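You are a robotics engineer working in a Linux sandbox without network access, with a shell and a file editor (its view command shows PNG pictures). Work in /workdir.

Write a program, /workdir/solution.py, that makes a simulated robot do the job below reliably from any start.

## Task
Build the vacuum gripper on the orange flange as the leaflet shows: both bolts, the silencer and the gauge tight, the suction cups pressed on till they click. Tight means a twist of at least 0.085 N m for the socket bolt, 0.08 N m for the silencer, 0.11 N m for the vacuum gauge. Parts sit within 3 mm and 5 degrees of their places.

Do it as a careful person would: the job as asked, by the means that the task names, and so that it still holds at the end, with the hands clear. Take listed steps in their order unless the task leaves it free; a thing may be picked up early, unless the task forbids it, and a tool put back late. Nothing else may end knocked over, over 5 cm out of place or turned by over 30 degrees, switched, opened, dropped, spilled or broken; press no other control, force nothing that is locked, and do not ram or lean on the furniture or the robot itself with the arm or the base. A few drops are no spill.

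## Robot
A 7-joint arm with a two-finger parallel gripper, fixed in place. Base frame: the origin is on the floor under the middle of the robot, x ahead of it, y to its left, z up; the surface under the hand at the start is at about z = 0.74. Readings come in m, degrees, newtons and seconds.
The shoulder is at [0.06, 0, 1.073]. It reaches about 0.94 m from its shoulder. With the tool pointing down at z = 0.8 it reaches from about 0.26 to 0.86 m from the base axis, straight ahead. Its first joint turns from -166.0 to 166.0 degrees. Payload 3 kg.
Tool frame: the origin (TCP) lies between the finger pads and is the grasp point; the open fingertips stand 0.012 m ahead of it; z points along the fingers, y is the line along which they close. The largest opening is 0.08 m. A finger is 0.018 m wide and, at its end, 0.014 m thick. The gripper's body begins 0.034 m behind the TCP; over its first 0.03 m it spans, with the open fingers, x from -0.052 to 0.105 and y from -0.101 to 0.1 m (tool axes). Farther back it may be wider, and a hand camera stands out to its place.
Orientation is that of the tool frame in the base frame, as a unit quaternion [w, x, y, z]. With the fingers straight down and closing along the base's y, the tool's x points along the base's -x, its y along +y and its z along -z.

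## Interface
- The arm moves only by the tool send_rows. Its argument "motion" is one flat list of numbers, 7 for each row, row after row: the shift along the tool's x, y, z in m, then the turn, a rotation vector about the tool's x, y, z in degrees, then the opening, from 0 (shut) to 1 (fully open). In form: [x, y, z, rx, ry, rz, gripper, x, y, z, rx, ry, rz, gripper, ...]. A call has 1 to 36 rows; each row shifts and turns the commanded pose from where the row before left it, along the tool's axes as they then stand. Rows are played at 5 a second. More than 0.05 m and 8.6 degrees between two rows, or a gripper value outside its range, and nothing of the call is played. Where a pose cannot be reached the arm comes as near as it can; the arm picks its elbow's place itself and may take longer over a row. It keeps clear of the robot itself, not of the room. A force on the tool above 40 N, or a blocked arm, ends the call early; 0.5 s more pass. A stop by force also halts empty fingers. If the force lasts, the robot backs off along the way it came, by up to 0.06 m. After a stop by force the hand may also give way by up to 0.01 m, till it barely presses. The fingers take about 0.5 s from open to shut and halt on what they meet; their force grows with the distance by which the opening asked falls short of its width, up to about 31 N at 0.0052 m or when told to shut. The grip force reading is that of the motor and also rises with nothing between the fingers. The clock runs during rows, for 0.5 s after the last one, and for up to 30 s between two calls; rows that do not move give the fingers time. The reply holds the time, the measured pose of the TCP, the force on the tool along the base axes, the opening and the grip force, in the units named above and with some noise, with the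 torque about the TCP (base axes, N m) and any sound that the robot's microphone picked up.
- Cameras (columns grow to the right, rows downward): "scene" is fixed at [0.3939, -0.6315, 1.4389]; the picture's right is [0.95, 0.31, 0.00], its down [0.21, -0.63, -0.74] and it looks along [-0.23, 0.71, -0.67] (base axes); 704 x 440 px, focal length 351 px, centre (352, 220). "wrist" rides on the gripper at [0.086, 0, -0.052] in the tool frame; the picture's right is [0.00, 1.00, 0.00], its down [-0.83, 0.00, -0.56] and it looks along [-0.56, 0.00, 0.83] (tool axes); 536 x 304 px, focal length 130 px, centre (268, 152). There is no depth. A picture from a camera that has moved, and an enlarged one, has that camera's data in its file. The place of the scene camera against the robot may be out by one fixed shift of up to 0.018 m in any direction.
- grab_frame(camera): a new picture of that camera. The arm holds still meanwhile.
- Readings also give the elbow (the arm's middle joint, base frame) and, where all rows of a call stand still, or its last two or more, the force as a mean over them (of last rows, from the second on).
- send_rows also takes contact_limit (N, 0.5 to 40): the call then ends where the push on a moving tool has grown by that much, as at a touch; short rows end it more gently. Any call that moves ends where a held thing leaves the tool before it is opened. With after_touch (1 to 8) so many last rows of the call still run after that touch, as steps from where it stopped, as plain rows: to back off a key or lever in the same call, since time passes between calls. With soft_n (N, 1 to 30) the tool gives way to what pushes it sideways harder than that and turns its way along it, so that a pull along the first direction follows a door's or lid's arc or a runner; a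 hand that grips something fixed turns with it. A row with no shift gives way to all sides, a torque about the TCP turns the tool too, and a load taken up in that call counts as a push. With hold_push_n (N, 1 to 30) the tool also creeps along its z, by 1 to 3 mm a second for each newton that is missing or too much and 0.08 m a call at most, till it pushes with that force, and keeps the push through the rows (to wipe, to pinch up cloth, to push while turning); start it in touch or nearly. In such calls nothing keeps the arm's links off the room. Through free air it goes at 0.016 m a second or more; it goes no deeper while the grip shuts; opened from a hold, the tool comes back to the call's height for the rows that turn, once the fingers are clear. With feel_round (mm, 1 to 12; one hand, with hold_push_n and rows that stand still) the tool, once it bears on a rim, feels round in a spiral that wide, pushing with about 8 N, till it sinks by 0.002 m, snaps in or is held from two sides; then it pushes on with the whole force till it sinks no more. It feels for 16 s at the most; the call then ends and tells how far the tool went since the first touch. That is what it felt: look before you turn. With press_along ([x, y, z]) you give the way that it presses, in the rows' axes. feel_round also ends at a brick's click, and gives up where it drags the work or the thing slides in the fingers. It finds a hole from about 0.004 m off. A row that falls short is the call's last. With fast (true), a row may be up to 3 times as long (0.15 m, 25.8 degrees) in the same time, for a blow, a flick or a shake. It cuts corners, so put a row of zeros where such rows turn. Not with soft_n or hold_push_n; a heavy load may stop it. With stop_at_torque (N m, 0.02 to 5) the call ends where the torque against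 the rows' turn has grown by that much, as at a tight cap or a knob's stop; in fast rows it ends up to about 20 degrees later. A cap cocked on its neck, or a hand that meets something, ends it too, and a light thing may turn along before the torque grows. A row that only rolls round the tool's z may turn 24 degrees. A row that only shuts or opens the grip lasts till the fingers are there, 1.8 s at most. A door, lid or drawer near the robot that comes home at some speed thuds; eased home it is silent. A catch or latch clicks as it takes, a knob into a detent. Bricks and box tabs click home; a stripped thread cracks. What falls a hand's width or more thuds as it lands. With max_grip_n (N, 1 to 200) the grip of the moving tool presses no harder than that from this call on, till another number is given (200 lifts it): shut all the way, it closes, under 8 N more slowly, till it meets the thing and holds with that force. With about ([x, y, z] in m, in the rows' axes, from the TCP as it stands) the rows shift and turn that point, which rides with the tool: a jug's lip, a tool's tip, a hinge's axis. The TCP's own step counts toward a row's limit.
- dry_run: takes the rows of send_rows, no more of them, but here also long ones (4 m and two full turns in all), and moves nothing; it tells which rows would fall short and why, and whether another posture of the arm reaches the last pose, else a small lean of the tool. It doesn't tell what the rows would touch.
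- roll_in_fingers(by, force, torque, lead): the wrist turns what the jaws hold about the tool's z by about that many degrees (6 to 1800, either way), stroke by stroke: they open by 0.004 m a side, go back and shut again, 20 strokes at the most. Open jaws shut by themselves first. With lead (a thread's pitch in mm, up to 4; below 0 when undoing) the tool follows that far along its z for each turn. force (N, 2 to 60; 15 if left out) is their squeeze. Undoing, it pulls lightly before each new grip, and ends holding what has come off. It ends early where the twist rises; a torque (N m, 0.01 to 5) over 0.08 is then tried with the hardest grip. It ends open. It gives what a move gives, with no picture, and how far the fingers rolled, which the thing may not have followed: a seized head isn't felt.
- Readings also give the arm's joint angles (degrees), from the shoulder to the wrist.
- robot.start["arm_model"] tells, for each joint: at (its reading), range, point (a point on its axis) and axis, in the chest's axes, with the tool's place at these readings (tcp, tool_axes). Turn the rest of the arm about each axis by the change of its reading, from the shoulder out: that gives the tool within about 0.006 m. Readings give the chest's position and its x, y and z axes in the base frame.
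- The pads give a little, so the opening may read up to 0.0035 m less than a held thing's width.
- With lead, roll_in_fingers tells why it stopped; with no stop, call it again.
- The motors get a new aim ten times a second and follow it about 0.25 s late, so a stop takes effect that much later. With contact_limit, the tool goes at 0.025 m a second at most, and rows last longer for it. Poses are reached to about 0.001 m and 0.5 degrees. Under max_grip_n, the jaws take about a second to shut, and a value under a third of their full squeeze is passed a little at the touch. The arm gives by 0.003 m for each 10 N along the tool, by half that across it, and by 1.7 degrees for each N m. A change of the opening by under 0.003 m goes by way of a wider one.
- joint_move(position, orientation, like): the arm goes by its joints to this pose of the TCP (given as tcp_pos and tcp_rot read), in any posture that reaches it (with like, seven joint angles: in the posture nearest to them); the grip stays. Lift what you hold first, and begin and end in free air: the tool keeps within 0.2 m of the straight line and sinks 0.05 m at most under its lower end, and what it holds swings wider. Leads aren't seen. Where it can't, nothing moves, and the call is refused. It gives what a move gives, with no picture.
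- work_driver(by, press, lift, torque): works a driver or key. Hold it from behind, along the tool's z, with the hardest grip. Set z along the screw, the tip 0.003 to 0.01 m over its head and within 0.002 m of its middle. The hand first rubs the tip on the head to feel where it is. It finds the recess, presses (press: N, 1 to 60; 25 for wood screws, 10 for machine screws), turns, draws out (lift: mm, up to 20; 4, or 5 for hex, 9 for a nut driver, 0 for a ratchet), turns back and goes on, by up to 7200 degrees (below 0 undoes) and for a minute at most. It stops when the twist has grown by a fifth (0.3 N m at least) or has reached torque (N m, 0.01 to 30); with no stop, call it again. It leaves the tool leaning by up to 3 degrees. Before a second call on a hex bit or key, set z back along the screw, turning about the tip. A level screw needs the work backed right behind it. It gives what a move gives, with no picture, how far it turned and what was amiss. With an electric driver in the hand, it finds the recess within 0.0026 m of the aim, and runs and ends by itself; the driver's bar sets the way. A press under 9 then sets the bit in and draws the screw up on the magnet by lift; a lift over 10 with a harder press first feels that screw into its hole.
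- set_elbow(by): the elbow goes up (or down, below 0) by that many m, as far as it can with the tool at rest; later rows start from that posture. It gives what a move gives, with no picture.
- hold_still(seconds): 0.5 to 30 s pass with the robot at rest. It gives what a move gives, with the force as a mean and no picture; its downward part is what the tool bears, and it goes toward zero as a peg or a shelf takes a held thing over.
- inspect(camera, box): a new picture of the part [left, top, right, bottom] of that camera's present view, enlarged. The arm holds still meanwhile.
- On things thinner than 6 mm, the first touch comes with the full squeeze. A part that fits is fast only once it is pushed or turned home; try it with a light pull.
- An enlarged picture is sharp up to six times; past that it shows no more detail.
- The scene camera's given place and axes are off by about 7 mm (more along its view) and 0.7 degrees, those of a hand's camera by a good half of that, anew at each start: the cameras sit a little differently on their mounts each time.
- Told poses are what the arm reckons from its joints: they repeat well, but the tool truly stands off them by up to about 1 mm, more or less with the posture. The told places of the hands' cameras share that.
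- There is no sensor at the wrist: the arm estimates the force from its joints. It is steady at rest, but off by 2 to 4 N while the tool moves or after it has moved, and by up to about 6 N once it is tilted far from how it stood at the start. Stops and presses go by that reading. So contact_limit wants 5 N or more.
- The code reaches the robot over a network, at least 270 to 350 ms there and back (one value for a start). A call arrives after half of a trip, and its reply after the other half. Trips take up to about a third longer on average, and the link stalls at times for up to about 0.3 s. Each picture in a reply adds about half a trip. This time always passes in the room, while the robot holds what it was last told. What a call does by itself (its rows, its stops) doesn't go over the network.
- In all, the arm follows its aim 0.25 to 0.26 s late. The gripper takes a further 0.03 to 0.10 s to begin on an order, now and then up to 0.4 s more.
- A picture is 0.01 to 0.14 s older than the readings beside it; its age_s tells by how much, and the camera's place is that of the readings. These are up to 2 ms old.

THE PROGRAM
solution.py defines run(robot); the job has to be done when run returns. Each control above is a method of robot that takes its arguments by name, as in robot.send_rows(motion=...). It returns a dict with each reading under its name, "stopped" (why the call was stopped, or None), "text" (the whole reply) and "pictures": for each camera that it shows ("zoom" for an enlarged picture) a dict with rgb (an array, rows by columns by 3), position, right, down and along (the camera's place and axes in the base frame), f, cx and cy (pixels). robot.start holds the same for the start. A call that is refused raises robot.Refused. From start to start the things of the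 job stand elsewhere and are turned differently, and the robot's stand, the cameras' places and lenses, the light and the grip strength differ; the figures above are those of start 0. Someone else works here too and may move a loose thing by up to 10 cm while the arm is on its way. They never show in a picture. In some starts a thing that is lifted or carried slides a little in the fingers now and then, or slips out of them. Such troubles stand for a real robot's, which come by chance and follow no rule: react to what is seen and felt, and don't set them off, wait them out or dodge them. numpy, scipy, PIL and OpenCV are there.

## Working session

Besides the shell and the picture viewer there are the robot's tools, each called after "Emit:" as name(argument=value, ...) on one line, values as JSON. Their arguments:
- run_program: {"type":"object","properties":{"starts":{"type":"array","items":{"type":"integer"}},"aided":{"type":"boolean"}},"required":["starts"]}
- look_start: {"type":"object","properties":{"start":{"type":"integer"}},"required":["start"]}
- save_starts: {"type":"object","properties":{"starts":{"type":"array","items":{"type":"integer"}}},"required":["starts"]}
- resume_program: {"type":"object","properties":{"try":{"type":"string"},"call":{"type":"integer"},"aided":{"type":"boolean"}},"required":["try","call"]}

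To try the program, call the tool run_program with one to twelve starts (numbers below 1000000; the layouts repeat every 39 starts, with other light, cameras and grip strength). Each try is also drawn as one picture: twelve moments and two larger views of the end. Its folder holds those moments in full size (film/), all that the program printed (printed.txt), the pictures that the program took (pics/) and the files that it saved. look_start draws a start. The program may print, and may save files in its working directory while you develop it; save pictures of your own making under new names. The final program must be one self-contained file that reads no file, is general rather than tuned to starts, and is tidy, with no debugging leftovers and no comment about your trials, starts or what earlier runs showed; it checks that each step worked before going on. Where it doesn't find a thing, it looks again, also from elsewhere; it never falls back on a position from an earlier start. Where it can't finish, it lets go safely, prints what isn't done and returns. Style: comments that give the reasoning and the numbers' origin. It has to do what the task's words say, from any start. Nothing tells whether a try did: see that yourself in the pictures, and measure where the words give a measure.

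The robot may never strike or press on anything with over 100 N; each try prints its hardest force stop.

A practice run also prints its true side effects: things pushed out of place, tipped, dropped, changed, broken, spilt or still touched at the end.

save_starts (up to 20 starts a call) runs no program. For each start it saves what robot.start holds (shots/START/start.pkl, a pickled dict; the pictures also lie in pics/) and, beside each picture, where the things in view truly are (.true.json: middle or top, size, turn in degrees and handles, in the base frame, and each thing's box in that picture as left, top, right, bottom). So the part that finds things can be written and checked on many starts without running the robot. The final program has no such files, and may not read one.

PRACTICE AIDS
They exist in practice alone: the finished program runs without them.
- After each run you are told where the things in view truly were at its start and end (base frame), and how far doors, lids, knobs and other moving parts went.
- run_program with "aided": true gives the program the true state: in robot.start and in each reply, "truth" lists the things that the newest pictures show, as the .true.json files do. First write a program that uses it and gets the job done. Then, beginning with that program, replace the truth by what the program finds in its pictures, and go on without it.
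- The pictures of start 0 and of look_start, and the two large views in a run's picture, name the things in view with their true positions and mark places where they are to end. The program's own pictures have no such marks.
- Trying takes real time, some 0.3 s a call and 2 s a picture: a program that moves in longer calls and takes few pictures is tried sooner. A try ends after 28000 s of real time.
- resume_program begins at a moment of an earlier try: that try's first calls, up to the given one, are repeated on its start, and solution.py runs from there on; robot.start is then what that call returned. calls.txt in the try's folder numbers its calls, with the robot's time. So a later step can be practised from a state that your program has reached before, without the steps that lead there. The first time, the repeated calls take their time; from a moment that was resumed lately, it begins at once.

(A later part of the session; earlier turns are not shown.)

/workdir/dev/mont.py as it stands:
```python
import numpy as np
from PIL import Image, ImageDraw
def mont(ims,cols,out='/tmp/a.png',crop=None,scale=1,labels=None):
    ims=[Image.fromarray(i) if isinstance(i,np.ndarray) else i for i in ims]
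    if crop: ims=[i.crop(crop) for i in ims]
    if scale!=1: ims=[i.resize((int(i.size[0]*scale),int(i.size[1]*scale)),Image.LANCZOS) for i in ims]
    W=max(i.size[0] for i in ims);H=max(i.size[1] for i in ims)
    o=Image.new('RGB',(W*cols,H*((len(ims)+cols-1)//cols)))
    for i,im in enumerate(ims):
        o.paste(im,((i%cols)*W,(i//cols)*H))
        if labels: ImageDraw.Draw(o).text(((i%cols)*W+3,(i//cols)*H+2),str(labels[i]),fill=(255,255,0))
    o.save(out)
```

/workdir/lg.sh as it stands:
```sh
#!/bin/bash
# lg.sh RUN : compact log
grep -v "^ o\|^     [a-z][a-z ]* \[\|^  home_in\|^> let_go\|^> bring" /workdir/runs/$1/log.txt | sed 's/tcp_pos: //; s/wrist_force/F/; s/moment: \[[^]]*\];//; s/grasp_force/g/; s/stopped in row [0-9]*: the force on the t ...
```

```bash
cd /workdir; cat src/70_cell.py; sed -n 1,165p src/40_shapes.py
```

```text
# ---------------------------------------------------------------- knowing the bench and moving over it

class Cell:
    """The arm, its camera and what is known of the things on the bench."""

    def __init__(self, robot):
        self.arm = Arm(robot)
        self.camera = HandCamera(self.arm)
        self.things = []
        self.flange = self.bench = self.cloth = self.search = None
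        # The thing in the fingers, its pose in the tool's frame (now and at first), and how it was taken.
        self.held = self.grip = self.first_grip = self.grasp = self.lean = None

    def loose(self, kind):
        return [thing for thing in self.things if thing.kind is kind and not thing.mounted]

    def others(self, *but):
        return [thing for thing in self.things if thing is not self.held and thing not in but]

    def distance(self, thing):
        return np.linalg.norm((thing.middle - self.arm.shoulder)[:2])

    def obstacles(self, *but):
        return np.concatenate([np.zeros((0, 3))] + [thing.skin for thing in self.others(*but)])

    # -- clearance

    def room(self, tool, opening, points, load=False):
        """The least gap between `points` or the bench and a hand that comes in along its own axis."""
        slabs = np.array(finger_slabs(opening) + HAND_SLABS, float)
        if load:
            skin = place(self.grip, self.held.kind.skin)
            slabs = np.r_[slabs, [[skin.min(0), skin.max(0)]]]
        lowest = (tool[2, 3] + (slabs * tool[2, :3]).min(1).sum(1)).min() - BENCH
        local = place(invert(tool), points)
        local = local[(np.abs(local[:, :2]) < 150).all(1) & (local[:, 2] < slabs[:, 1, 2].max() + 30)]
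        slabs[:, 0, 2] = -1000
        outside = np.maximum(np.maximum(slabs[:, :1] - local, local - slabs[:, 1:]), 0)
        return min(np.sqrt((outside ** 2).sum(2).min(initial=900)), 3 * lowest)

    def reachable(self, tool, points):
        """Whether the arm gets there with its wrist, some 65 mm in radius, clear of everything."""
        posture = self.arm.posture(tool)
        if posture is None:
            return False
        wrist = posture[1][5]
        return wrist[2] > BENCH + 100 and np.linalg.norm(points - wrist, axis=1).min() > 90

    def within_reach(self, tool, radius):
        """The same pose, drawn in to at most `radius` from the shoulder."""
        out = (tool[:3, 3] - self.arm.shoulder) * [1, 1, 0]
        return shift(*(out * min(0.0, radius / np.linalg.norm(out) - 1))) @ tool

    def route(self, start, goal):
        """Stops on the way up, across and down to the goal, no higher than is needed to pass over everything."""
        arm, points = self.arm, self.obstacles()

        def room(tool):
            return self.room(tool, max(arm.width, arm.opening), points, self.held is not None)

        def clear(stops, least):
            return all(room(tool) > least for a, b in zip(stops, stops[1:])
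                       for tool in arm.between(a, b, lambda far, angle: 1 + int(max(far / 10, angle / 5))))

        def climb(tool, height):
            # The hand crosses upright and short of full stretch, where it is free to turn.
            top = self.within_reach(hand_pose((*tool[:2, 3], height), yaw_of(tool)), 740)
            firsts = [raised(tool, np.clip(height - tool[2, 3], 0, rise)) for rise in (30, 0, 60, 100)]
            for first in firsts + [backed(tool, 50)] * int(height - tool[2, 3] > 50):
                if clear([tool, first, top], min(room(tool) - 1, 5)):
                    return [tool, first, top]
            return None

        for height in max(start[2, 3], goal[2, 3]) + np.arange(0, 300, 15):
            up, down = climb(start, height), climb(goal, height)
            if up and down and clear([up[-1], down[-1]], 14):
                stops = up + down[::-1]
                return [stop for before, stop in zip(stops, stops[1:]) if max(gap(before, stop)) > 0.01]
        raise Trouble("there is no clear way for the hand")

    def travel(self, goal):
        self.arm.go(*self.route(self.arm.aim, goal) or [goal], speed=200)

    def untwist(self):
        """Near its own shoulder the arm can wind up between its first and third joints; this unwinds it."""
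        arm = self.arm
        if abs(arm.reply["joint angles"][2]) > 70:
            # In a move by its joints the hand may sink by 50 mm, and the leaflet stands 265 mm tall.
            arm.play(arm.line(raised(arm.aim, BENCH + 340 + 100 * bool(self.held) - arm.aim[2, 3]), 150))
            tool = self.within_reach(hand_pose(arm.aim[:3, 3], azimuth(arm.shoulder - arm.aim[:3, 3])), 650)
            x, y, z, w = Rotation.from_matrix(tool[:3, :3]).as_quat().tolist()
            like = [azimuth(tool[:3, 3] - arm.shoulder), 20.0, 0.0, 90.0, 0.0, 70.0, 0.0]
            arm.leave_to("joint_move", position=(tool[:3, 3] / 1000).tolist(), orientation=[w, x, y, z], like=list(map(float, like)))

    # -- looking

    def paint(self, view):
        sort_paints(view, self.cloth)
        tool = self.camera.tool_at(view)
        wipe(view, Shape(slabs=finger_slabs(self.arm.width)), tool)
        if self.held:
            wipe(view, self.held.kind.shape, tool @ self.grip)
        return view

    def look_at(self, *bodies):
        """A close-up of (shape, pose) bodies or of points; it knows what the hand hides in it."""
        points = np.concatenate([place(body[1], body[0].skin(8)) if isinstance(body, tuple) else body for body in bodies])
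        margin = dots((-6, 6), (-6, 6), (-6, 6))
        view = self.camera.close_up((points[:, None] + margin).reshape(-1, 3))
        view.tool = self.camera.tool_at(view)
        view.screens = [(hand_shape(self.arm.width), view.tool)]
        return view

    def all_in_place(self):
        """Whether the loose things near the hand are still there: none shows bare bench instead."""
        view = self.paint(self.camera.whole())
        for thing in self.others():
            if not thing.mounted and np.linalg.norm((thing.middle - self.arm.pose[:3, 3])[:2]) < 200:
                seen = paints_at(view, place(thing.pose, thing.kind.patches[0][1]))
                if (seen & CLOTH > 0).mean() > 0.85:
                    return False
        return True

    def look_for_flange(self):
        """About where the flange is; if it does not show from here, the arm rises and swings round to look."""
        arm = self.arm
        lookout = self.within_reach(hand_pose((*arm.aim[:2, 3], BENCH + 330), yaw_of(arm.aim)), 550)
        for swing in (None, 0, 30, 60, 30, 0, -30, -60):
            if swing is not None:
                arm.go(shift(*arm.shoulder) @ turn(z=swing) @ shift(*-arm.shoulder) @ lookout)
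            score, spot = spot_flange(self.camera.whole())
            if score > 0.02:  # the flange scores 0.03 to 0.13, other orange things under 0.01
                return np.array([*spot[:2], FLANGE_TOP])
        raise Trouble("the orange flange is not to be seen")

    def find_flange(self):
        """Find the flange, and calibrate the hand camera on it."""
        arm, camera = self.arm, self.camera
        spot = self.look_for_flange()
        facing = azimuth(spot - arm.shoulder) + 180
        arm.go(hand_pose(spot + 200 * UP, facing) @ shift(x=20), speed=200)
        view = camera.close_up(spot + dots((-90, 90), (-90, 90), (-40, 0)))
        pose = search(FLANGE_FACE, shift(*spot), [view], 55)
        pose = best_of(FLANGE, spun(pose @ turn(z=facing + 90), 90, 1.5), [view], blur=0.8)
        pose = Fit(FLANGE, pose, [view], (3, 3, 5, 0, 0, 3)).pose
        pose = raised(pose, FLANGE_TOP - pose[2, 3])
        views = []
        for swing, back, up in ((90, 0, 95), (0, 0, 95), (0, 70, 110), (-90, 70, 95), (-90, 0, 95), (-180, 0, 95)):
            arm.go(hand_pose(pose[:3, 3] + up * UP, facing - swing) @ shift(x=-back), speed=200)
            views.append(camera.close_up(place(pose, dots((-55, 55), (-45, 45), (-42, 0)))))
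        # The flange is screwed down square to the bench, so its pose serves as the bench's frame too.
        camera.correction, self.bench = calibrate(views, pose)
        for view in views:
            view.pose = view.told @ camera.correction
        pose = max((self.bench, self.bench @ turn(z=180)), key=lambda pose: Fit(
            DOWELS, pose, views, (0.1, 0.1, 1, 0, 0, 0.1), [(FLANGE_FACE, pose)], (0.6, 0.4)).support)
        self.flange = Thing(flange_kind, pose, mounted=True)
        self.things = [self.flange]

    def survey(self, thorough=False):
        """Look over the bench from 280 mm up and find all that is not yet built in; from more places if a thing is missing."""
        known = [thing for thing in self.things if thing.mounted or thing.perched]
        wanted = [(kind, count - sum(thing.kind is kind for thing in known + [self.held] if thing))
                  for kind, count in INVENTORY]
        views = []
        for places in (((-170, -30), (40, -30), (250, -30), (0, 110)),
                       ((-230, 90), (-330, -130), (-60, -170), (190, -170), (400, -130), (260, 90))):
            for x, y in places:
                tool = hand_pose(place(self.bench, (x, y, 230)), azimuth(self.bench[:, 0]) - 90)
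                tool = self.within_reach(tool, 740)
                if self.arm.posture(tool):
                    self.travel(tool)
                    views.append(self.camera.mosaic())
                    self.untwist()
            if self.cloth is None:
                pixels = views[1].project(place(self.bench, grid(span(-200, 300, 10), span(-200, 150, 10), [-50])[:, :, 0]))
                self.cloth = np.median(views[1].sample(tints(views[1]), pixels)[views[1].shows(pixels)], 0)
            self.search = Search([self.paint(view) for view in views], self.bench, known)
            if not any(thing.kind is leaflet_kind for thing in known):
                pose, _ = sweep(leaflet_kind, turn(x=-34), self.bench @ shift(0, 220, -50), views, 100, 60)
                self.search.add(Thing(leaflet_kind, pose, mounted=True))
            missing = thorough
            for kind, count in wanted:
                if count and self.search.find(kind, count) < count:
                    missing = True
                elif kind is block_kind:
                    self.search.find_key(self.search.things[-1], self.held and self.held.kind is key_kind)
            self.things = self.search.things + [self.held] * bool(self.held)
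            if not missing:
                break


# ---------------------------------------------------------------- shapes of the things

class Shape:
    """A thing as turned bodies and slabs, with the edges that show in pictures.

    turned: (x, y, [(radius, z), ...]) with z rising; their outlines are edges too.
    slabs:  (low corner, high corner); with a `rounding`, their outlines are edges too.
    rings:  (x, y, z, radius) circles, and lines: (from, to), that show as edges.
    """

    def __init__(self, turned=(), slabs=(), rings=(), lines=(), outlined=True, rounding=0.0):
        self.cones = [(x, y, *a, *b) for x, y, profile in turned for a, b in zip(profile, profile[1:]) if b[1] > a[1]]
        self.slabs = [np.array(slab, float) for slab in slabs]
        self.rings, self.lines, self.outlined, self.rounding = list(rings), list(lines), outlined, rounding
        self.length = max([cone[5] for cone in self.cones] + [high[2] for _, high in self.slabs])

    def edges(self, eye):
        """Points on the edges, and the edges' directions there, as seen from `eye`."""
        points, along = [], []
        for x, y, z, radius in self.rings:
            angle = np.linspace(0, 2 * np.pi, int(np.clip(5 * radius, 20, 72)), endpoint=False)
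            cos, sin = np.cos(angle), np.sin(angle)
            points.append(np.c_[x + radius * cos, y + radius * sin, z + 0 * cos])
            along.append(np.c_[-sin, cos, 0 * cos])
        lines = list(self.lines)
        for x, y, r0, z0, r1, z1 in self.cones if self.outlined else ():
            # A line of sight grazes a cone where the cone's radius at eye level is its tangent's foot.
            grazing = (r0 + (r1 - r0) * (eye[2] - z0) / (z1 - z0)) / max(np.hypot(eye[0] - x, eye[1] - y), 1e-6)
            if z1 - z0 > 2.5 and abs(grazing) < 1:
                for angle in np.arctan2(eye[1] - y, eye[0] - x) + np.arccos(grazing) * np.array([1, -1]):
                    cos, sin = np.cos(angle), np.sin(angle)
                    lines.append(((x + r0 * cos, y + r0 * sin, z0), (x + r1 * cos, y + r1 * sin, z1)))
        for slab in self.slabs if self.rounding else ():
            # Each rounded edge is a rod along an edge of the slab's core.
            corners = dots(*(slab + [[self.rounding], [-self.rounding]]).T)
            for start, end in itertools.combinations(corners, 2):
                if (start != end).sum() == 1:
                    out = np.cross(end - start, eye - start)
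                    out *= self.rounding / np.linalg.norm(out)
                    lines += [(start + out, end + out), (start - out, end - out)]
        for start, end in np.array(lines, float):
            length = np.linalg.norm(end - start)
            count = int(np.clip(length / 1.5, 2, 30))
            points.append(start + np.outer((np.arange(count) + 0.5) / count, end - start))
            along.append(np.tile((end - start) / length, (count, 1)))
        return np.concatenate(points), np.concatenate(along)

    def contains(self, points, grown=-0.15):
        inside = np.zeros(points.shape[:-1], bool)
        height = points[..., 2]
        for x, y, r0, z0, r1, z1 in self.cones:
            level = (height > z0 - grown) & (height < z1 + grown)
            near = points[level]
            radius = np.interp(near[:, 2], (z0, z1), (r0, r1)) + grown
            inside[level] |= (near[:, 0] - x) ** 2 + (near[:, 1] - y) ** 2 < radius ** 2
        for low, high in self.slabs:
            beyond = np.maximum(low - points, points - high) + self.rounding
            if self.rounding:
                inside |= np.linalg.norm(np.maximum(beyond, 0), axis=-1) < self.rounding + grown
            else:
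                inside |= (beyond < grown).all(-1)
        return inside

    def pieces(self, step):
        """For each of its convex pieces, points all over the surface."""
        for x, y, r0, z0, r1, z1 in self.cones:
            levels = [(np.interp(z, (z0, z1), (r0, r1)), z) for z in span(z0, z1, step)]
            levels += [(r, z) for edge, z in ((r0, z0), (r1, z1)) for r in span(0, edge, step)[:-1]]
            yield np.concatenate([hoop(radius, z, x, y, step) for radius, z in levels])
        for low, high in self.slabs:
            block = grid(*(span(a, b, step) for a, b in zip(low, high))).reshape(-1, 3)
            yield block[((block == low) | (block == high)).any(1)]

    def skin(self, step=4.0):
        return np.concatenate(list(self.pieces(step)))


def hoop(radius, z, x=0.0, y=0.0, step=6.0):
    angle = np.linspace(0, 2 * np.pi, max(int(2 * np.pi * radius / step), 6 if radius else 1), endpoint=False)
    return np.c_[x + radius * np.cos(angle), y + radius * np.sin(angle), z + 0 * angle]


def dots(xs, ys, zs):
    return grid(xs, ys, zs).reshape(-1, 3).astype(float)


def rod(radius, low, high, x=0.0, y=0.0):
    return x, y, [(radius, low), (radius, high)]


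def border(half_x, half_y, z, corner):
    """The four straight edges of a rectangle with rounded corners."""
    return [edge for side in (1, -1) for edge in (
        ((corner - half_x, side * half_y, z), (half_x - corner, side * half_y, z)),
        ((side * half_x, corner - half_y, z), (side * half_x, half_y - corner, z)))]


# All sizes were measured in close-up pictures. Bolts and dowels lie on a circle of 19 mm;
# the thick dowel is on the +y side, and so disc and plate go on in one way only.
BOLT_PLACES = ((19.0, 0.0), (-19.0, 0.0))
STEM_PLACES = tuple(itertools.product((70.0, -70.0), (28.0, -28.0)))
PORT_PLACE = (45.0, 0.0)
FLANGE_TOP = BENCH + 50.0

# The flange's frame lies in its top face.
FLANGE = Shape(
    turned=[rod(32, -42, -19), rod(29, -19, 0), rod(8, 0, 4), rod(4, 0, 24, y=19), rod(2.5, 0, 24, y=-19)],
    slabs=[((-55, -45, -50), (55, 45, -42))],
    rings=[(0, 0, 0, 28.9)] + [(x, y, 0, 3.1) for x, y in BOLT_PLACES]
    + [(x, y, -40.7, 4.9) for x in (45, -45) for y in (35, -35)],
    outlined=False)
FLANGE_FACE = Shape(turned=[rod(32, -42, -19), rod(29, -19, 0)], rings=[(0, 0, 0, 29), (0, 0, -19, 32), (0, 0, -42, 32)])
DOWELS = Shape(turned=[rod(4, 0, 23, y=19), rod(2.5, 0, 23, y=-19)], rings=[(0, 19, 23, 4), (0, -19, 23, 2.5)])

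DISC = Shape(
    turned=[rod(28.4, 0, 14)],
    rings=[(0, 0, 14, 28.4), (0, 0, 0, 28.4), (0, 0, 14, 8.5), (0, 19, 14, 4.4), (0, -19, 14, 2.9)]
    + [(x, y, 14, 3.45) for x, y in BOLT_PLACES])
PLATE = Shape(
    turned=[rod(10, 7, 26.5), rod(7.45, 7, 37.6, *PORT_PLACE), rod(6, 7, 22, x=-45)]
    + [(x, y, [(5, 7), (5, 39.6), (3.3, 39.6), (3.3, 46.5)]) for x, y in STEM_PLACES],
    slabs=[((-84, -41, 0), (84, 41, 7))],
    rings=[(0, 19, 7, 4.3), (0, -19, 7, 2.75), (0, 0, 26.1, 6.2), (*PORT_PLACE, 37.1, 4.6), (*PORT_PLACE, 37.6, 7.45)]
    + [(x, y, 7, 3.35) for x, y in BOLT_PLACES] + [(x, y, 46.2, 3.3) for x, y in STEM_PLACES],
    lines=border(84, 41, 7, 12))
BOLT = Shape(turned=[(0, 0, [(1.8, 0), (3, 1.8), (3, 26.2), (4.85, 26.2), (4.85, 31.9)])],
             rings=[(0, 0, 31.9, 4.85), (0, 0, 26.2, 4.85), (0, 0, 1.8, 3)])
CARTRIDGE = Shape(turned=[(0, 0, [(5, 0), (5.9, 1), (6, 34.7), (4.5, 36.2)])],
                  rings=[(0, 0, 36.2, 2.2), (0, 0, 34.7, 6), (0, 0, 1, 5.9)])
SILENCER = Shape(turned=[(0, 0, [(13.05, 0), (13.05, 25.9), (11.8, 27.1)])], rings=[(0, 0, 25.9, 13.05), (0, 0, 0.3, 13.05)])
GAUGE = Shape(turned=[(0, 0, [(4.5, 0), (4.5, 15.4), (14.8, 15.4), (14.8, 25.6), (13.5, 27.2)])],
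              rings=[(0, 0, 27.2, 12.6), (0, 0, 25.6, 14.8), (0, 0, 15.4, 14.8), (0, 0, 0.4, 4.5)])
CUP = Shape(turned=[(0, 0, [(7.2, 0), (7.5, 1.2), (7.5, 10.8), (13, 14), (13, 15.5), (8.5, 19.8), (15, 25), (15, 26)])],
            rings=[(0, 0, 26, 15), (0, 0, 25, 15), (0, 0, 14, 13), (0, 0, 0.3, 7.2)])

KEY = Shape(turned=[rod(2.8, 0, 78)], slabs=[((-9, -28, 78), (9, 28, 96))], rings=[(0, 0, 0.3, 2.7)], rounding=4.5)
KEY_SEAT = shift(50, 0, 5)  # where the key's tip stands in the drilled block
BLOCK = Shape(slabs=[((-68, -24, 0), (68, 24, 22))], lines=border(68, 24, 22, 3),
              rings=[(x, 0, 22, radius) for x, radius in ((50, 3.3), (12, 6.3), (-20, 3.2), (-50, 3.2))])
BOARD = Shape(turned=[rod(3, 6, 15, x) for x in (-69, -23, 23, 69)], slabs=[((-95, -22, 0), (95, 22, 6))],
              lines=border(95, 22, 6, 3), outlined=False)
STAND = Shape(turned=[rod(19, 0, 10)], rings=[(0, 0, 10, 19), (0, 0, 10, 4.4)])
LEAFLET = Shape(slabs=[((-215, 0, 0), (215, 3, 318))])  # its frame leans back with it


def finger_slabs(opening):
    """The fingers in the tool's frame: a 14 mm tip, and a shank that bends outward by 12 mm."""
    slabs = []
    for side in (1, -1):
        for half_x, inner, outer, z0, z1 in ((9, 0, 14, -7, 12), (10, 3, 20, -15, -7), (10.5, 8, 26, -34, -15)):
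            y0, y1 = sorted((side * (opening / 2 + inner), side * (opening / 2 + outer)))
            slabs.append(((-half_x, y0, z0), (half_x, y1, z1)))
    return slabs


# The rest of the hand, from side views: body, the box on its back, camera, the camera's stalk, wrist.
HAND_SLABS = [((-21, -101, -60), (21, 101, -34)), ((-28, -103, -135), (28, 103, -60)),
              ((-54, -19, -85), (-28, 19, -47)), ((74, -19, -88), (102, 19, -51)), ((74, -19, -90), (112, 19, -62)),
              ((28, -8, -104), (74, 8, -68)), ((-45, -45, -200), (45, 45, -112))]


def hand_shape(opening):
    return Shape(slabs=finger_slabs(opening) + HAND_SLABS[:1])
```

```bash
cd /workdir; ./lg.sh 031_start20 200 | grep -n "" | sed -n '/tightening bolt 1/,$p' | head -90; cat runs/031_start20/printed.txt
```

```text
24:==== 6 tightening bolt 1 t=213 call=149 [ 54.  30.   3. 105.  -2.  43.  82.]
25:> pick hex key t=213 call=149 [623. 404. 793.] tilt 0 yaw -134 lean 0 depth 0
26:  t=308.1 work_driver {'by': 3600, 'press': 10, 'lift': 5, 'torque': 0.25} STOP:the bit has found no recess
27:     [0.4521, 0.5179, 0.9258]; F: [-0.8, 0.6, -0.4]; mean force: [-1.03, 0.07, 0.49];  width: 0.017; g: 25.7; turned: 351.0; stopped: the bit has found no recess
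28:  t=334.4 work_driver {'by': 3600, 'press': 10, 'lift': 5, 'torque': 0.25} STOP:the held thing left the tool; the commanded pose is now the 
29:     [0.4524, 0.5165, 0.9281]; F: [0.1, -0.8, -0.5];  width: 0.0; g: 19.3; stopped: the held thing left the tool; the commanded pose is now the measured one; turned: 91.0
30:!! TROUBLE the hex key is not in the fingers as it should be ['attempt', 'tighten_bolt', 'take_key', 'check_grip']
31:> recover  t=336 call=183
32:!! TROUBLE the hex key is not in the fingers as it should be ['work', 'attempt', 'recover', 'check_grip']
33:> survey t=341
34:!! TROUBLE the hand cannot get hold of the hex key ['work', 'attempt', 'tighten_bolt', 'take_key']
35:> recover  t=358 call=206
36:> survey t=372
37:!! TROUBLE the hand cannot get hold of the hex key ['work', 'attempt', 'tighten_bolt', 'take_key']
38:> recover  t=416 call=259
39:> survey t=439
40:!! TROUBLE the hand cannot get hold of the hex key ['work', 'attempt', 'tighten_bolt', 'take_key']
41:> recover  t=485 call=312
42:> survey t=507
43:!! TROUBLE the hand cannot get hold of the hex key ['work', 'attempt', 'tighten_bolt', 'take_key']
44:> recover  t=554 call=365
45:> survey t=574
46:!! TROUBLE the hand cannot get hold of the hex key ['work', 'attempt', 'tighten_bolt', 'take_key']
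47:END t= 646.9
tightening bolt 1: the hex key is not in the fingers as it should be
tightening bolt 1: the hand cannot get hold of the hex key
tightening bolt 1: the hand cannot get hold of the hex key
tightening bolt 1: the hand cannot get hold of the hex key
tightening bolt 1: the hand cannot get hold of the hex key
tightening bolt 1: the hand cannot get hold of the hex key
Not done: tightening bolt 1, tightening bolt 2, putting the key back, the ejector cartridge, the silencer, the vacuum gauge, suction cup 1, suction cup 2, suction cup 3, suction cup 4, putting the block back
```

```bash
cd /workdir; cat runs/031_start20/log.txt | sed -n '/==== 6/,/survey t=341/p' | cut -c1-260; echo; echo ======; cat runs/031_start25/log.txt | sed -n '/==== 6/,$p' | cut -c1-260 | head -70; ls runs/031_start25 | head -20
```

```text
==== 6 tightening bolt 1 t=213 call=149 [ 54.  30.   3. 105.  -2.  43.  82.]
> pick hex key t=213 call=149 [623. 404. 793.] tilt 0 yaw -134 lean 0 depth 0
 o61 fit_resting KEY 0.92 [ 0.11 -0.05 -0.05 -0.61  1.06  0.31]
 o62 fit_resting KEY 0.92 [-0.72 -0.57 -0.13 -0.44  0.89  0.28]
 o63 fit_resting KEY 0.91 [-0.12  0.07 -0.    0.2  -0.09  0.49]
 o64 fit_resting KEY 0.83 [ 0.3   0.14 -0.15  0.08 -0.24  0.13]
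  home_in [-0.55 -0.07 -0.06] 4.8s
 o65 fit_resting KEY 0.82 [ 0.35  0.38 -0.15  0.21 -0.22 -0.08]
 o66 check_grip KEY 0.38 [-0.   -0.45  0.14 -0.07  0.37 -1.48]
 o67 check_grip KEY 0.63 [ 0.31 -0.28  0.27 -0.18 -0.3   0.16]
 o68 check_grip KEY 0.65 [ 0.04 -0.02  0.1   0.02 -0.08 -0.06]
 o69 check_grip KEY 0.87 [-0.06  0.18 -0.56  0.06  0.31 -0.81]
> bring gripper plate t=229 call=162
 o70 check_grip KEY 0.78 [-0.07  0.21  0.48  0.18 -0.84  0.18]
 o71 check_grip KEY 0.95 [-0.26 -0.09  0.25  0.01 -0.13  0.12]
 o72 bring PLATE 0.80 [-0.19 -0.15  0.13  0.    0.   -0.04]
 o73 check_grip KEY 0.94 [ 0.02 -0.05  0.   -0.1  -0.02 -0.03]
 o74 bring PLATE 0.81 [ 0.07  0.02  0.09  0.    0.   -0.  ]
  home_in [-0.2  -0.38  0.28] 7.2s
 o75 check_grip KEY 0.95 [ 0.01 -0.03 -0.06 -0.05  0.21 -0.06]
  t=308.1 work_driver {'by': 3600, 'press': 10, 'lift': 5, 'torque': 0.25} STOP:the bit has found no recess
     tcp_pos: [0.4521, 0.5179, 0.9258]; wrist_force: [-0.8, 0.6, -0.4]; mean force: [-1.03, 0.07, 0.49]; moment: [0.19, 0.13, -0.01]; width: 0.017; grasp_force: 25.7; turned: 351.0; stopped: the bit has found no recess
 o76 check_grip KEY 0.69 [-0.09  0.53 -0.48 -0.22 -0.3  -0.55]
 o77 check_grip KEY 0.91 [ 0.07 -0.05  0.28  0.   -0.08  0.8 ]
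  home_in [ 0.61 -0.03  0.15] 3.6s
  t=334.4 work_driver {'by': 3600, 'press': 10, 'lift': 5, 'torque': 0.25} STOP:the held thing left the tool; the commanded pose is now the 
     tcp_pos: [0.4524, 0.5165, 0.9281]; wrist_force: [0.1, -0.8, -0.5]; moment: [0.11, 0.13, 0.08]; width: 0.0; grasp_force: 19.3; stopped: the held thing left the tool; the commanded pose is now the measured one; turned: 91.0
!! TROUBLE the hex key is not in the fingers as it should be ['attempt', 'tighten_bolt', 'take_key', 'check_grip']
> recover  t=336 call=183
!! TROUBLE the hex key is not in the fingers as it should be ['work', 'attempt', 'recover', 'check_grip']
> survey t=341

======
==== 6 tightening bolt 1 t=370 call=235 [ 43.  23.  22. 119. -13.  40.  59.]
> pick hex key t=370 call=235 [576. 558. 793.] tilt 0 yaw -82 lean 0 depth 0
 o85 fit_resting KEY 0.91 [ 0.23 -0.23 -0.08 -0.87 -0.13 -0.44]
 o86 fit_resting KEY 0.90 [ 0.21 -0.47 -0.11 -0.82 -0.14 -0.45]
 o87 fit_resting KEY 0.90 [ 0.06 -0.18 -0.05 -0.23 -0.02  0.19]
 o88 fit_resting KEY 0.87 [-0.28  0.42 -0.28  0.32  0.3  -0.08]
  home_in [ 0.05 -0.15 -0.59] 2.7s
 o89 fit_resting KEY 0.86 [ 0.07  0.55 -0.27  0.41 -0.14  0.02]
!! TROUBLE the hex key is not in the fingers as it should be ['tighten_bolt', 'take_key', 'pick', 'check_grip']
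> recover  t=385 call=244
  t=388.0 send_rows {} STOP:stopped in row 1: the held thing left the tool; the commande
     tcp_pos: [0.5753, 0.5598, 0.8661]; wrist_force: [2.9, -2.3, -0.1]; moment: [0.22, 0.33, 0.01]; width: 0.0; grasp_force: 20.8
!! TROUBLE the arm did not get where it was sent (stopped in row 1: the held thing left the tool; the commanded pose is now the measured one) ['work', 'attempt', 'recover', 'withdraw']
!! TROUBLE the hex key is not in the fingers as it should be ['work', 'attempt', 'recover', 'check_grip']
> survey t=390
     drilled block [526. 552. 751.] tilt 0 1.19
     hex key [580. 559. 793.] tilt 6 0.00
     peg board [535. 479. 749.] tilt 0 1.25
     gauge stand [210. 609. 745.] tilt 0 1.23
     suction cup [311. 651. 753.] tilt 0 1.23
     suction cup [710. 386. 753.] tilt 0 1.05
     suction cup [454. 387. 753.] tilt 0 0.97
     suction cup [292. 380. 754.] tilt 0 0.93
     vacuum gauge [415. 644. 753.] tilt 0 0.75
     silencer [645. 569. 753.] tilt 0 1.15
     ejector cartridge [370. 661. 758.] tilt 0 1.14
> make_room hex key t=407 call=267
> draw_nearer hex key drilled block hex key t=407 call=267
!! TROUBLE the hand cannot get hold of the hex key ['work', 'attempt', 'tighten_bolt', 'take_key']
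> recover  t=407 call=267
> survey t=423
     drilled block [526. 552. 751.] tilt 0 1.01
     hex key [580. 559. 793.] tilt 6 0.00
     peg board [535. 479. 749.] tilt 0 1.26
     gauge stand [210. 609. 745.] tilt 0 1.17
     suction cup [710. 386. 753.] tilt 0 1.13
     suction cup [311. 651. 753.] tilt 0 1.11
     suction cup [454. 387. 754.] tilt 0 1.10
     suction cup [292. 380. 754.] tilt 0 1.08
     vacuum gauge [415. 644. 754.] tilt 0 0.73
     silencer [645. 569. 753.] tilt 0 1.20
     ejector cartridge [369. 661. 758.] tilt 0 1.16
> make_room hex key t=476 call=320
> draw_nearer hex key drilled block hex key t=476 call=320
!! TROUBLE the hand cannot get hold of the hex key ['work', 'attempt', 'tighten_bolt', 'take_key']
> recover  t=476 call=320
> survey t=505
     drilled block [526. 552. 751.] tilt 0 1.16
     hex key [581. 559. 793.] tilt 6 0.00
     peg board [535. 479. 749.] tilt 0 1.26
     gauge stand [210. 609. 745.] tilt 0 1.17
     suction cup [710. 386. 753.] tilt 0 1.13
     suction cup [311. 651. 753.] tilt 0 1.12
     suction cup [454. 387. 754.] tilt 0 1.12
     suction cup [292. 380. 754.] tilt 0 1.10
     vacuum gauge [415. 644. 753.] tilt 0 0.73
     silencer [645. 569. 754.] tilt 0 1.21
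     ejector cartridge [370. 661. 758.] tilt 0 1.13
> make_room hex key t=561 call=375
> draw_nearer hex key drilled block hex key t=561 call=375
!! TROUBLE the hand cannot get hold of the hex key ['work', 'attempt', 'tighten_bolt', 'take_key']
> recover  t=561 call=375
> survey t=589
     drilled block [526. 552. 751.] tilt 0 1.17
     hex key [580. 559. 793.] tilt 6 0.00
     peg board [535. 479. 749.] tilt 0 1.26
     gauge stand [210. 609. 745.] tilt 0 1.16
     suction cup [311. 652. 753.] tilt 0 1.14
     suction cup [710. 386. 753.] tilt 0 1.11
     suction cup [454. 387. 753.] tilt 0 1.08
calls.txt
film
film.png
log.txt
o001_survey.jpg
o002_fit_resting.jpg
o003_fit_resting.jpg
o004_fit_resting.jpg
o005_fit_resting.jpg
o006_fit_resting.jpg
o007_fit_resting.jpg
o008_check_grip.jpg
o009_fit_resting.jpg
o010_fit_resting.jpg
o011_fit_resting.jpg
o012_fit_resting.jpg
o013_fit_resting.jpg
o014_fit_resting.jpg
o015_check_grip.jpg
o016_check_grip.jpg
```

```bash
cd /workdir; cat dev/dbg.py; cat dev/x1.py; cat ov.py
```

```text
import pickle, time as _time
from PIL import Image as _Image
DBG=[]
def dump(name,obj): pickle.dump(obj,open(name+'.pkl','wb'))
def overlay(fit,name=None):
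    ims=[]
    for o in fit.outlines:
        im=cv2.resize(o.view.rgb,None,fx=2,fy=2,interpolation=cv2.INTER_CUBIC)
        for a,g in zip(o.drawn(fit.pose)[0],o.borne_out(fit.pose)):
            cv2.circle(im,(int(round((a[0]*2+.5)*16)),int(round((a[1]*2+.5)*16))),16,(255,255,0) if g else (255,0,255),-1,cv2.LINE_AA,4)
        ims.append(im)
    if name: _Image.fromarray(np.hstack(ims)).save(name+'.jpg',quality=88)
    return ims
import inspect as _inspect, os as _os
np.set_printoptions(suppress=True,precision=2,linewidth=200)
N=[0]; QUIET=[False]; _LOG=open('log.txt','w',buffering=1)
def log(*a): print(*a,file=_LOG)
_fit0=Fit.__init__
def _fit(self,shape,*a,**k):
    _fit0(self,shape,*a,**k)
    fr=_inspect.currentframe().f_back
    names=[]
    while fr and len(names)<3: names.append(fr.f_code.co_name); fr=fr.f_back
    if any(n in('settle','calibrate','find_flange') for n in names): return
    tag=[n for n in names if not n.startswith('<')][0]
    nm=[k for k,v in globals().items() if v is shape]
    N[0]+=1; overlay(self,f'o{N[0]:03d}_{tag}'); log(f' o{N[0]}',tag,*nm[:1],f'{self.support:.2f}',self.change.round(2))
Fit.__init__=_fit
CALLS=[0]
def txt(r):
    L=[l for l in r['text'].split('\n') if not l.startswith(('joint angles','elbow','chest','t:','tcp_rot','truth','joints allow','stopped in row'))]
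    log('    ','; '.join(L)[:600])
_call0=Arm.call
def _call(self,name,**k):
    r=_call0(self,name,**k)
    extra={a:b for a,b in k.items() if a!='motion'}
    keys=set(r)-{'t','tcp_pos','tcp_rot','wrist_force','moment','width','grasp_force','joint angles','elbow','chest position','chest axes','stopped','text','pictures','mean force','truth',"joints allow a turn about the tool's z of"}; keys={k for k in keys if not k.startswith('stopped in')}
    if name not in('send_rows','hold_still') or (extra and 'max_grip_n' not in extra and 'seconds' not in extra) or r['stopped'] or keys:
        log(f"  t={r['t']}",name,extra,'STOP:'+r['stopped'][:60] if r['stopped'] else ''); txt(r)
    return r
Arm.call=_call
_h0=Arm.home_in
def _h(self,goal,back,point=(0,0,0),within=.35):
    t=self.reply['t']; _h0(self,goal,back,point,within); log('  home_in',(place(self.pose,point)-place(goal,point)).round(2),f"{self.reply['t']-t:.1f}s")
Arm.home_in=_h
def snap(c,t,spread=(.5,.5,3,1,1,0)):
    v=c.look_at(t.body)
    f=Fit(t.kind.shape,t.pose,[v],spread,c.near(t,t.middle)); return f
def shot(c,name,*bodies):
    _Image.fromarray(c.look_at(*bodies).rgb).save(name+'.jpg')

import traceback as _tb
class _Proxy:
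    def __init__(s,r): s.r=r; s.start=r.start; s.Refused=r.Refused
    def __getattr__(s,n):
        f=getattr(s.r,n)
        def g(**k):
            CALLS[0]+=1
            return f(**k)
        return g
def _nm(x): return x.kind.name if isinstance(x,Thing) else x.name if isinstance(x,Kind) else ''
def _trace(cls,name,show=None):
    f=getattr(cls,name)
    def g(self,*a,**k):
        log(f"> {name.replace('close_on','pick')} {' '.join(filter(None,map(_nm,a)))} t={self.arm.reply['t']:.0f} call={CALLS[0]}",*(show(self,*a) if show else ()))
        return f(self,*a,**k)
    setattr(cls,name,g)
_trace(Handler,'close_on',lambda s,t,p:(t.middle.round(0),f'tilt {tilt_of(t.pose):.0f} yaw {p[1]:.0f} lean {p[2]} depth {p[0].depth}'+' ROUGH'*p[0].rough))
for _n in ('put_down','bring','let_go'): _trace(Handler,_n)
_trace(Handler,'slide',lambda s,t,p,st:(st.round(),))
for _n in ('recover','make_room','draw_nearer'): _trace(Job,_n)
_s0=Cell.survey
def _s(self,*a,**k):
    log(f"> survey t={self.arm.reply['t']:.0f}"); _s0(self,*a,**k); N[0]+=1
    if self.search:
        ims=[]
        for v in self.search.views:
            im=v.rgb.copy()
            for t in self.things:
                if t is self.held: continue
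                p=v.project(t.middle); cv2.circle(im,(int(p[0]),int(p[1])),10,(255,255,0),1); cv2.putText(im,t.kind.name.split()[-1][:4],(int(p[0])+10,int(p[1])),0,.45,(255,255,0),1)
            ims.append(im)
        ims+=[ims[0]*0]*(len(ims)%2)
        _Image.fromarray(np.vstack([np.hstack(ims[i:i+2]) for i in range(0,len(ims),2)])).save(f'o{N[0]:03d}_survey.jpg',quality=85)
    for t in self.things:
        if not t.mounted: log('    ',t.kind.name,t.middle.round(0),f'tilt {tilt_of(t.pose):.0f}',f"{getattr(t,'merit',0):.2f}")
Cell.survey=_s
_ho=Job.height_over
def _hov(self,b,t,h):
    r=_ho(self,b,t,h); log('  height',t.kind.name,r and round(r,2),'want',(invert(b.pose)@t.pose)[2,3].round(1)); return r
Job.height_over=_hov
_tw=Job.twist_home
def _twh(self,o):
    t=self.arm.reply['t']; r=_tw(self,o); log('  twist borne',round(r,2),f"{self.arm.reply['t']-t:.0f}s"); return r
Job.twist_home=_twh
_T0=Trouble.__init__
def _T(self,*a):
    _T0(self,*a); log('!! TROUBLE',*a,[f.name for f in _tb.extract_stack()[:-1] if not f.name.startswith(('_','g','<'))][-4:])
Trouble.__init__=_T
def store(c,name):
    st=c.arm.robot.start
    K=lambda t:None if t is None else c.things.index(t)
    d={k:v for k,v in c.__dict__.items() if k not in('arm','camera','things','search','flange','held','plate','grasp')}
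    dump(name,dict(corr=c.camera.correction,things=[(t.kind.name,t.pose,t.mounted,{k:v for k,v in t.__dict__.items() if k not in('kind','pose','mounted')}) for t in c.things],d=d,
        model={k:st[k] for k in ('arm_model','chest position')},aim=c.arm.aim,opening=c.arm.opening,held=K(c.held),plate=K(c.plate),grasp=c.grasp and c.grasp.__dict__,calls=CALLS[0],step=STEP[0],
        area=c.search and np.packbits(c.search.area)))
STEP=[0]; STOP=[99]
_a0=Job.attempt
def _a(self,name,step,given):
    STEP[0]=[n for n,_,_ in self.steps()].index(name)
    if STEP[0]<FIRST[0]: return True
    if STEP[0]>=STOP[0]: return False
    log(f"==== {STEP[0]} {name} t={self.arm.reply['t']:.0f} call={CALLS[0]}",np.round(self.arm.reply['joint angles'])); store(self,f'state{STEP[0]:02d}')
    return _a0(self,name,step,given)
Job.attempt=_a
FIRST=[0]
def restore(robot,blob):
    import base64,zlib
    S=pickle.loads(zlib.decompress(base64.b64decode(blob)))
    CALLS[0]=S['calls']; r=robot.hold_still(seconds=.5)
    robot.start={**r,**S['model']}
    c=Job(robot); c.camera.correction=S['corr']; c.arm.aim=S['aim']; c.arm.opening=S['opening']; c.__dict__.update(S['d'])
    K={k.name:k for k in list(globals().values()) if isinstance(k,Kind)}
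    for n,p,m,e in S['things']:
        t=Thing(K[n],p,m); t.__dict__.update(e); c.things.append(t)
    c.flange=c.things[0]
    for k in('held','plate'): setattr(c,k,None if S[k] is None else c.things[S[k]])
    if S['grasp']: c.grasp=Grasp(0,0,0); c.grasp.__dict__.update(S['grasp'])
    if S['area'] is not None:
        c.search=Search.__new__(Search); c.search.ground=place(c.flange.pose if c.bench is None else c.bench, grid(span(-600, 700, 3.), span(-400, 450, 3.), [-50])[:, :, 0])
        sh=c.search.ground.shape[:2]; c.search.area=np.unpackbits(S['area'])[:sh[0]*sh[1]].reshape(sh)>0
    FIRST[0]=S['step']
    if c.bench is None: c.bench=c.flange.pose
    return c
def run(robot):
    robot=_Proxy(robot)
    try:
        c=restore(robot,BLOB) if 'BLOB' in globals() else Job(robot)
        globals().get('experiment',Job.work)(c)
        log('END t=',c.arm.reply['t'])
    except Exception:
        log(_tb.format_exc()); print(_tb.format_exc()[-600:])
import sys,glob
sys.path.insert(0,'/workdir/dev')
from mont import mont
from PIL import Image
d=sys.argv[1] if '/' in sys.argv[1] else glob.glob(f'/workdir/runs/{sys.argv[1]}*')[0]
ims=[];lab=[]
for a in sys.argv[2:]:
    f=(glob.glob(f'{d}/o{int(a):03d}_*') if a.isdigit() else glob.glob(f'{d}/{a}*'))[0]
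    im=Image.open(f); 
    if im.size[0]>1072: im=im.crop((im.size[0]-1072,0,im.size[0],608))
    ims.append(im.resize((536,304),Image.LANCZOS)); lab.append(f.split('/')[-1])
mont(ims,3 if len(ims)>4 else 2,labels=lab)
```

```bash
cd /workdir; python3 ov.py runs/031_start20 65 66 67 69 71 74 75 76 77; cp /tmp/a.png /tmp/b.png; python3 ov.py runs/031_start25 85 87 88 89; sed -n 230,250p runs/031_start25/calls.txt | cut -c1-200
```

```text
230 362.8 s inspect
231 366.4 s send_rows
232 368.0 s send_rows
233 370.3 s send_rows
234 370.7 s inspect
235 371.3 s inspect
236 375.3 s send_rows
237 375.7 s grab_frame
238 376.3 s inspect
239 378.3 s send_rows
240 378.7 s inspect
241 381.0 s send_rows
242 381.4 s inspect
243 383.2 s send_rows
244 385.1 s send_rows
245 386.9 s hold_still
246 388.0 s send_rows
247 389.7 s send_rows
248 393.7 s send_rows
249 394.0 s inspect
250 394.6 s inspect
```

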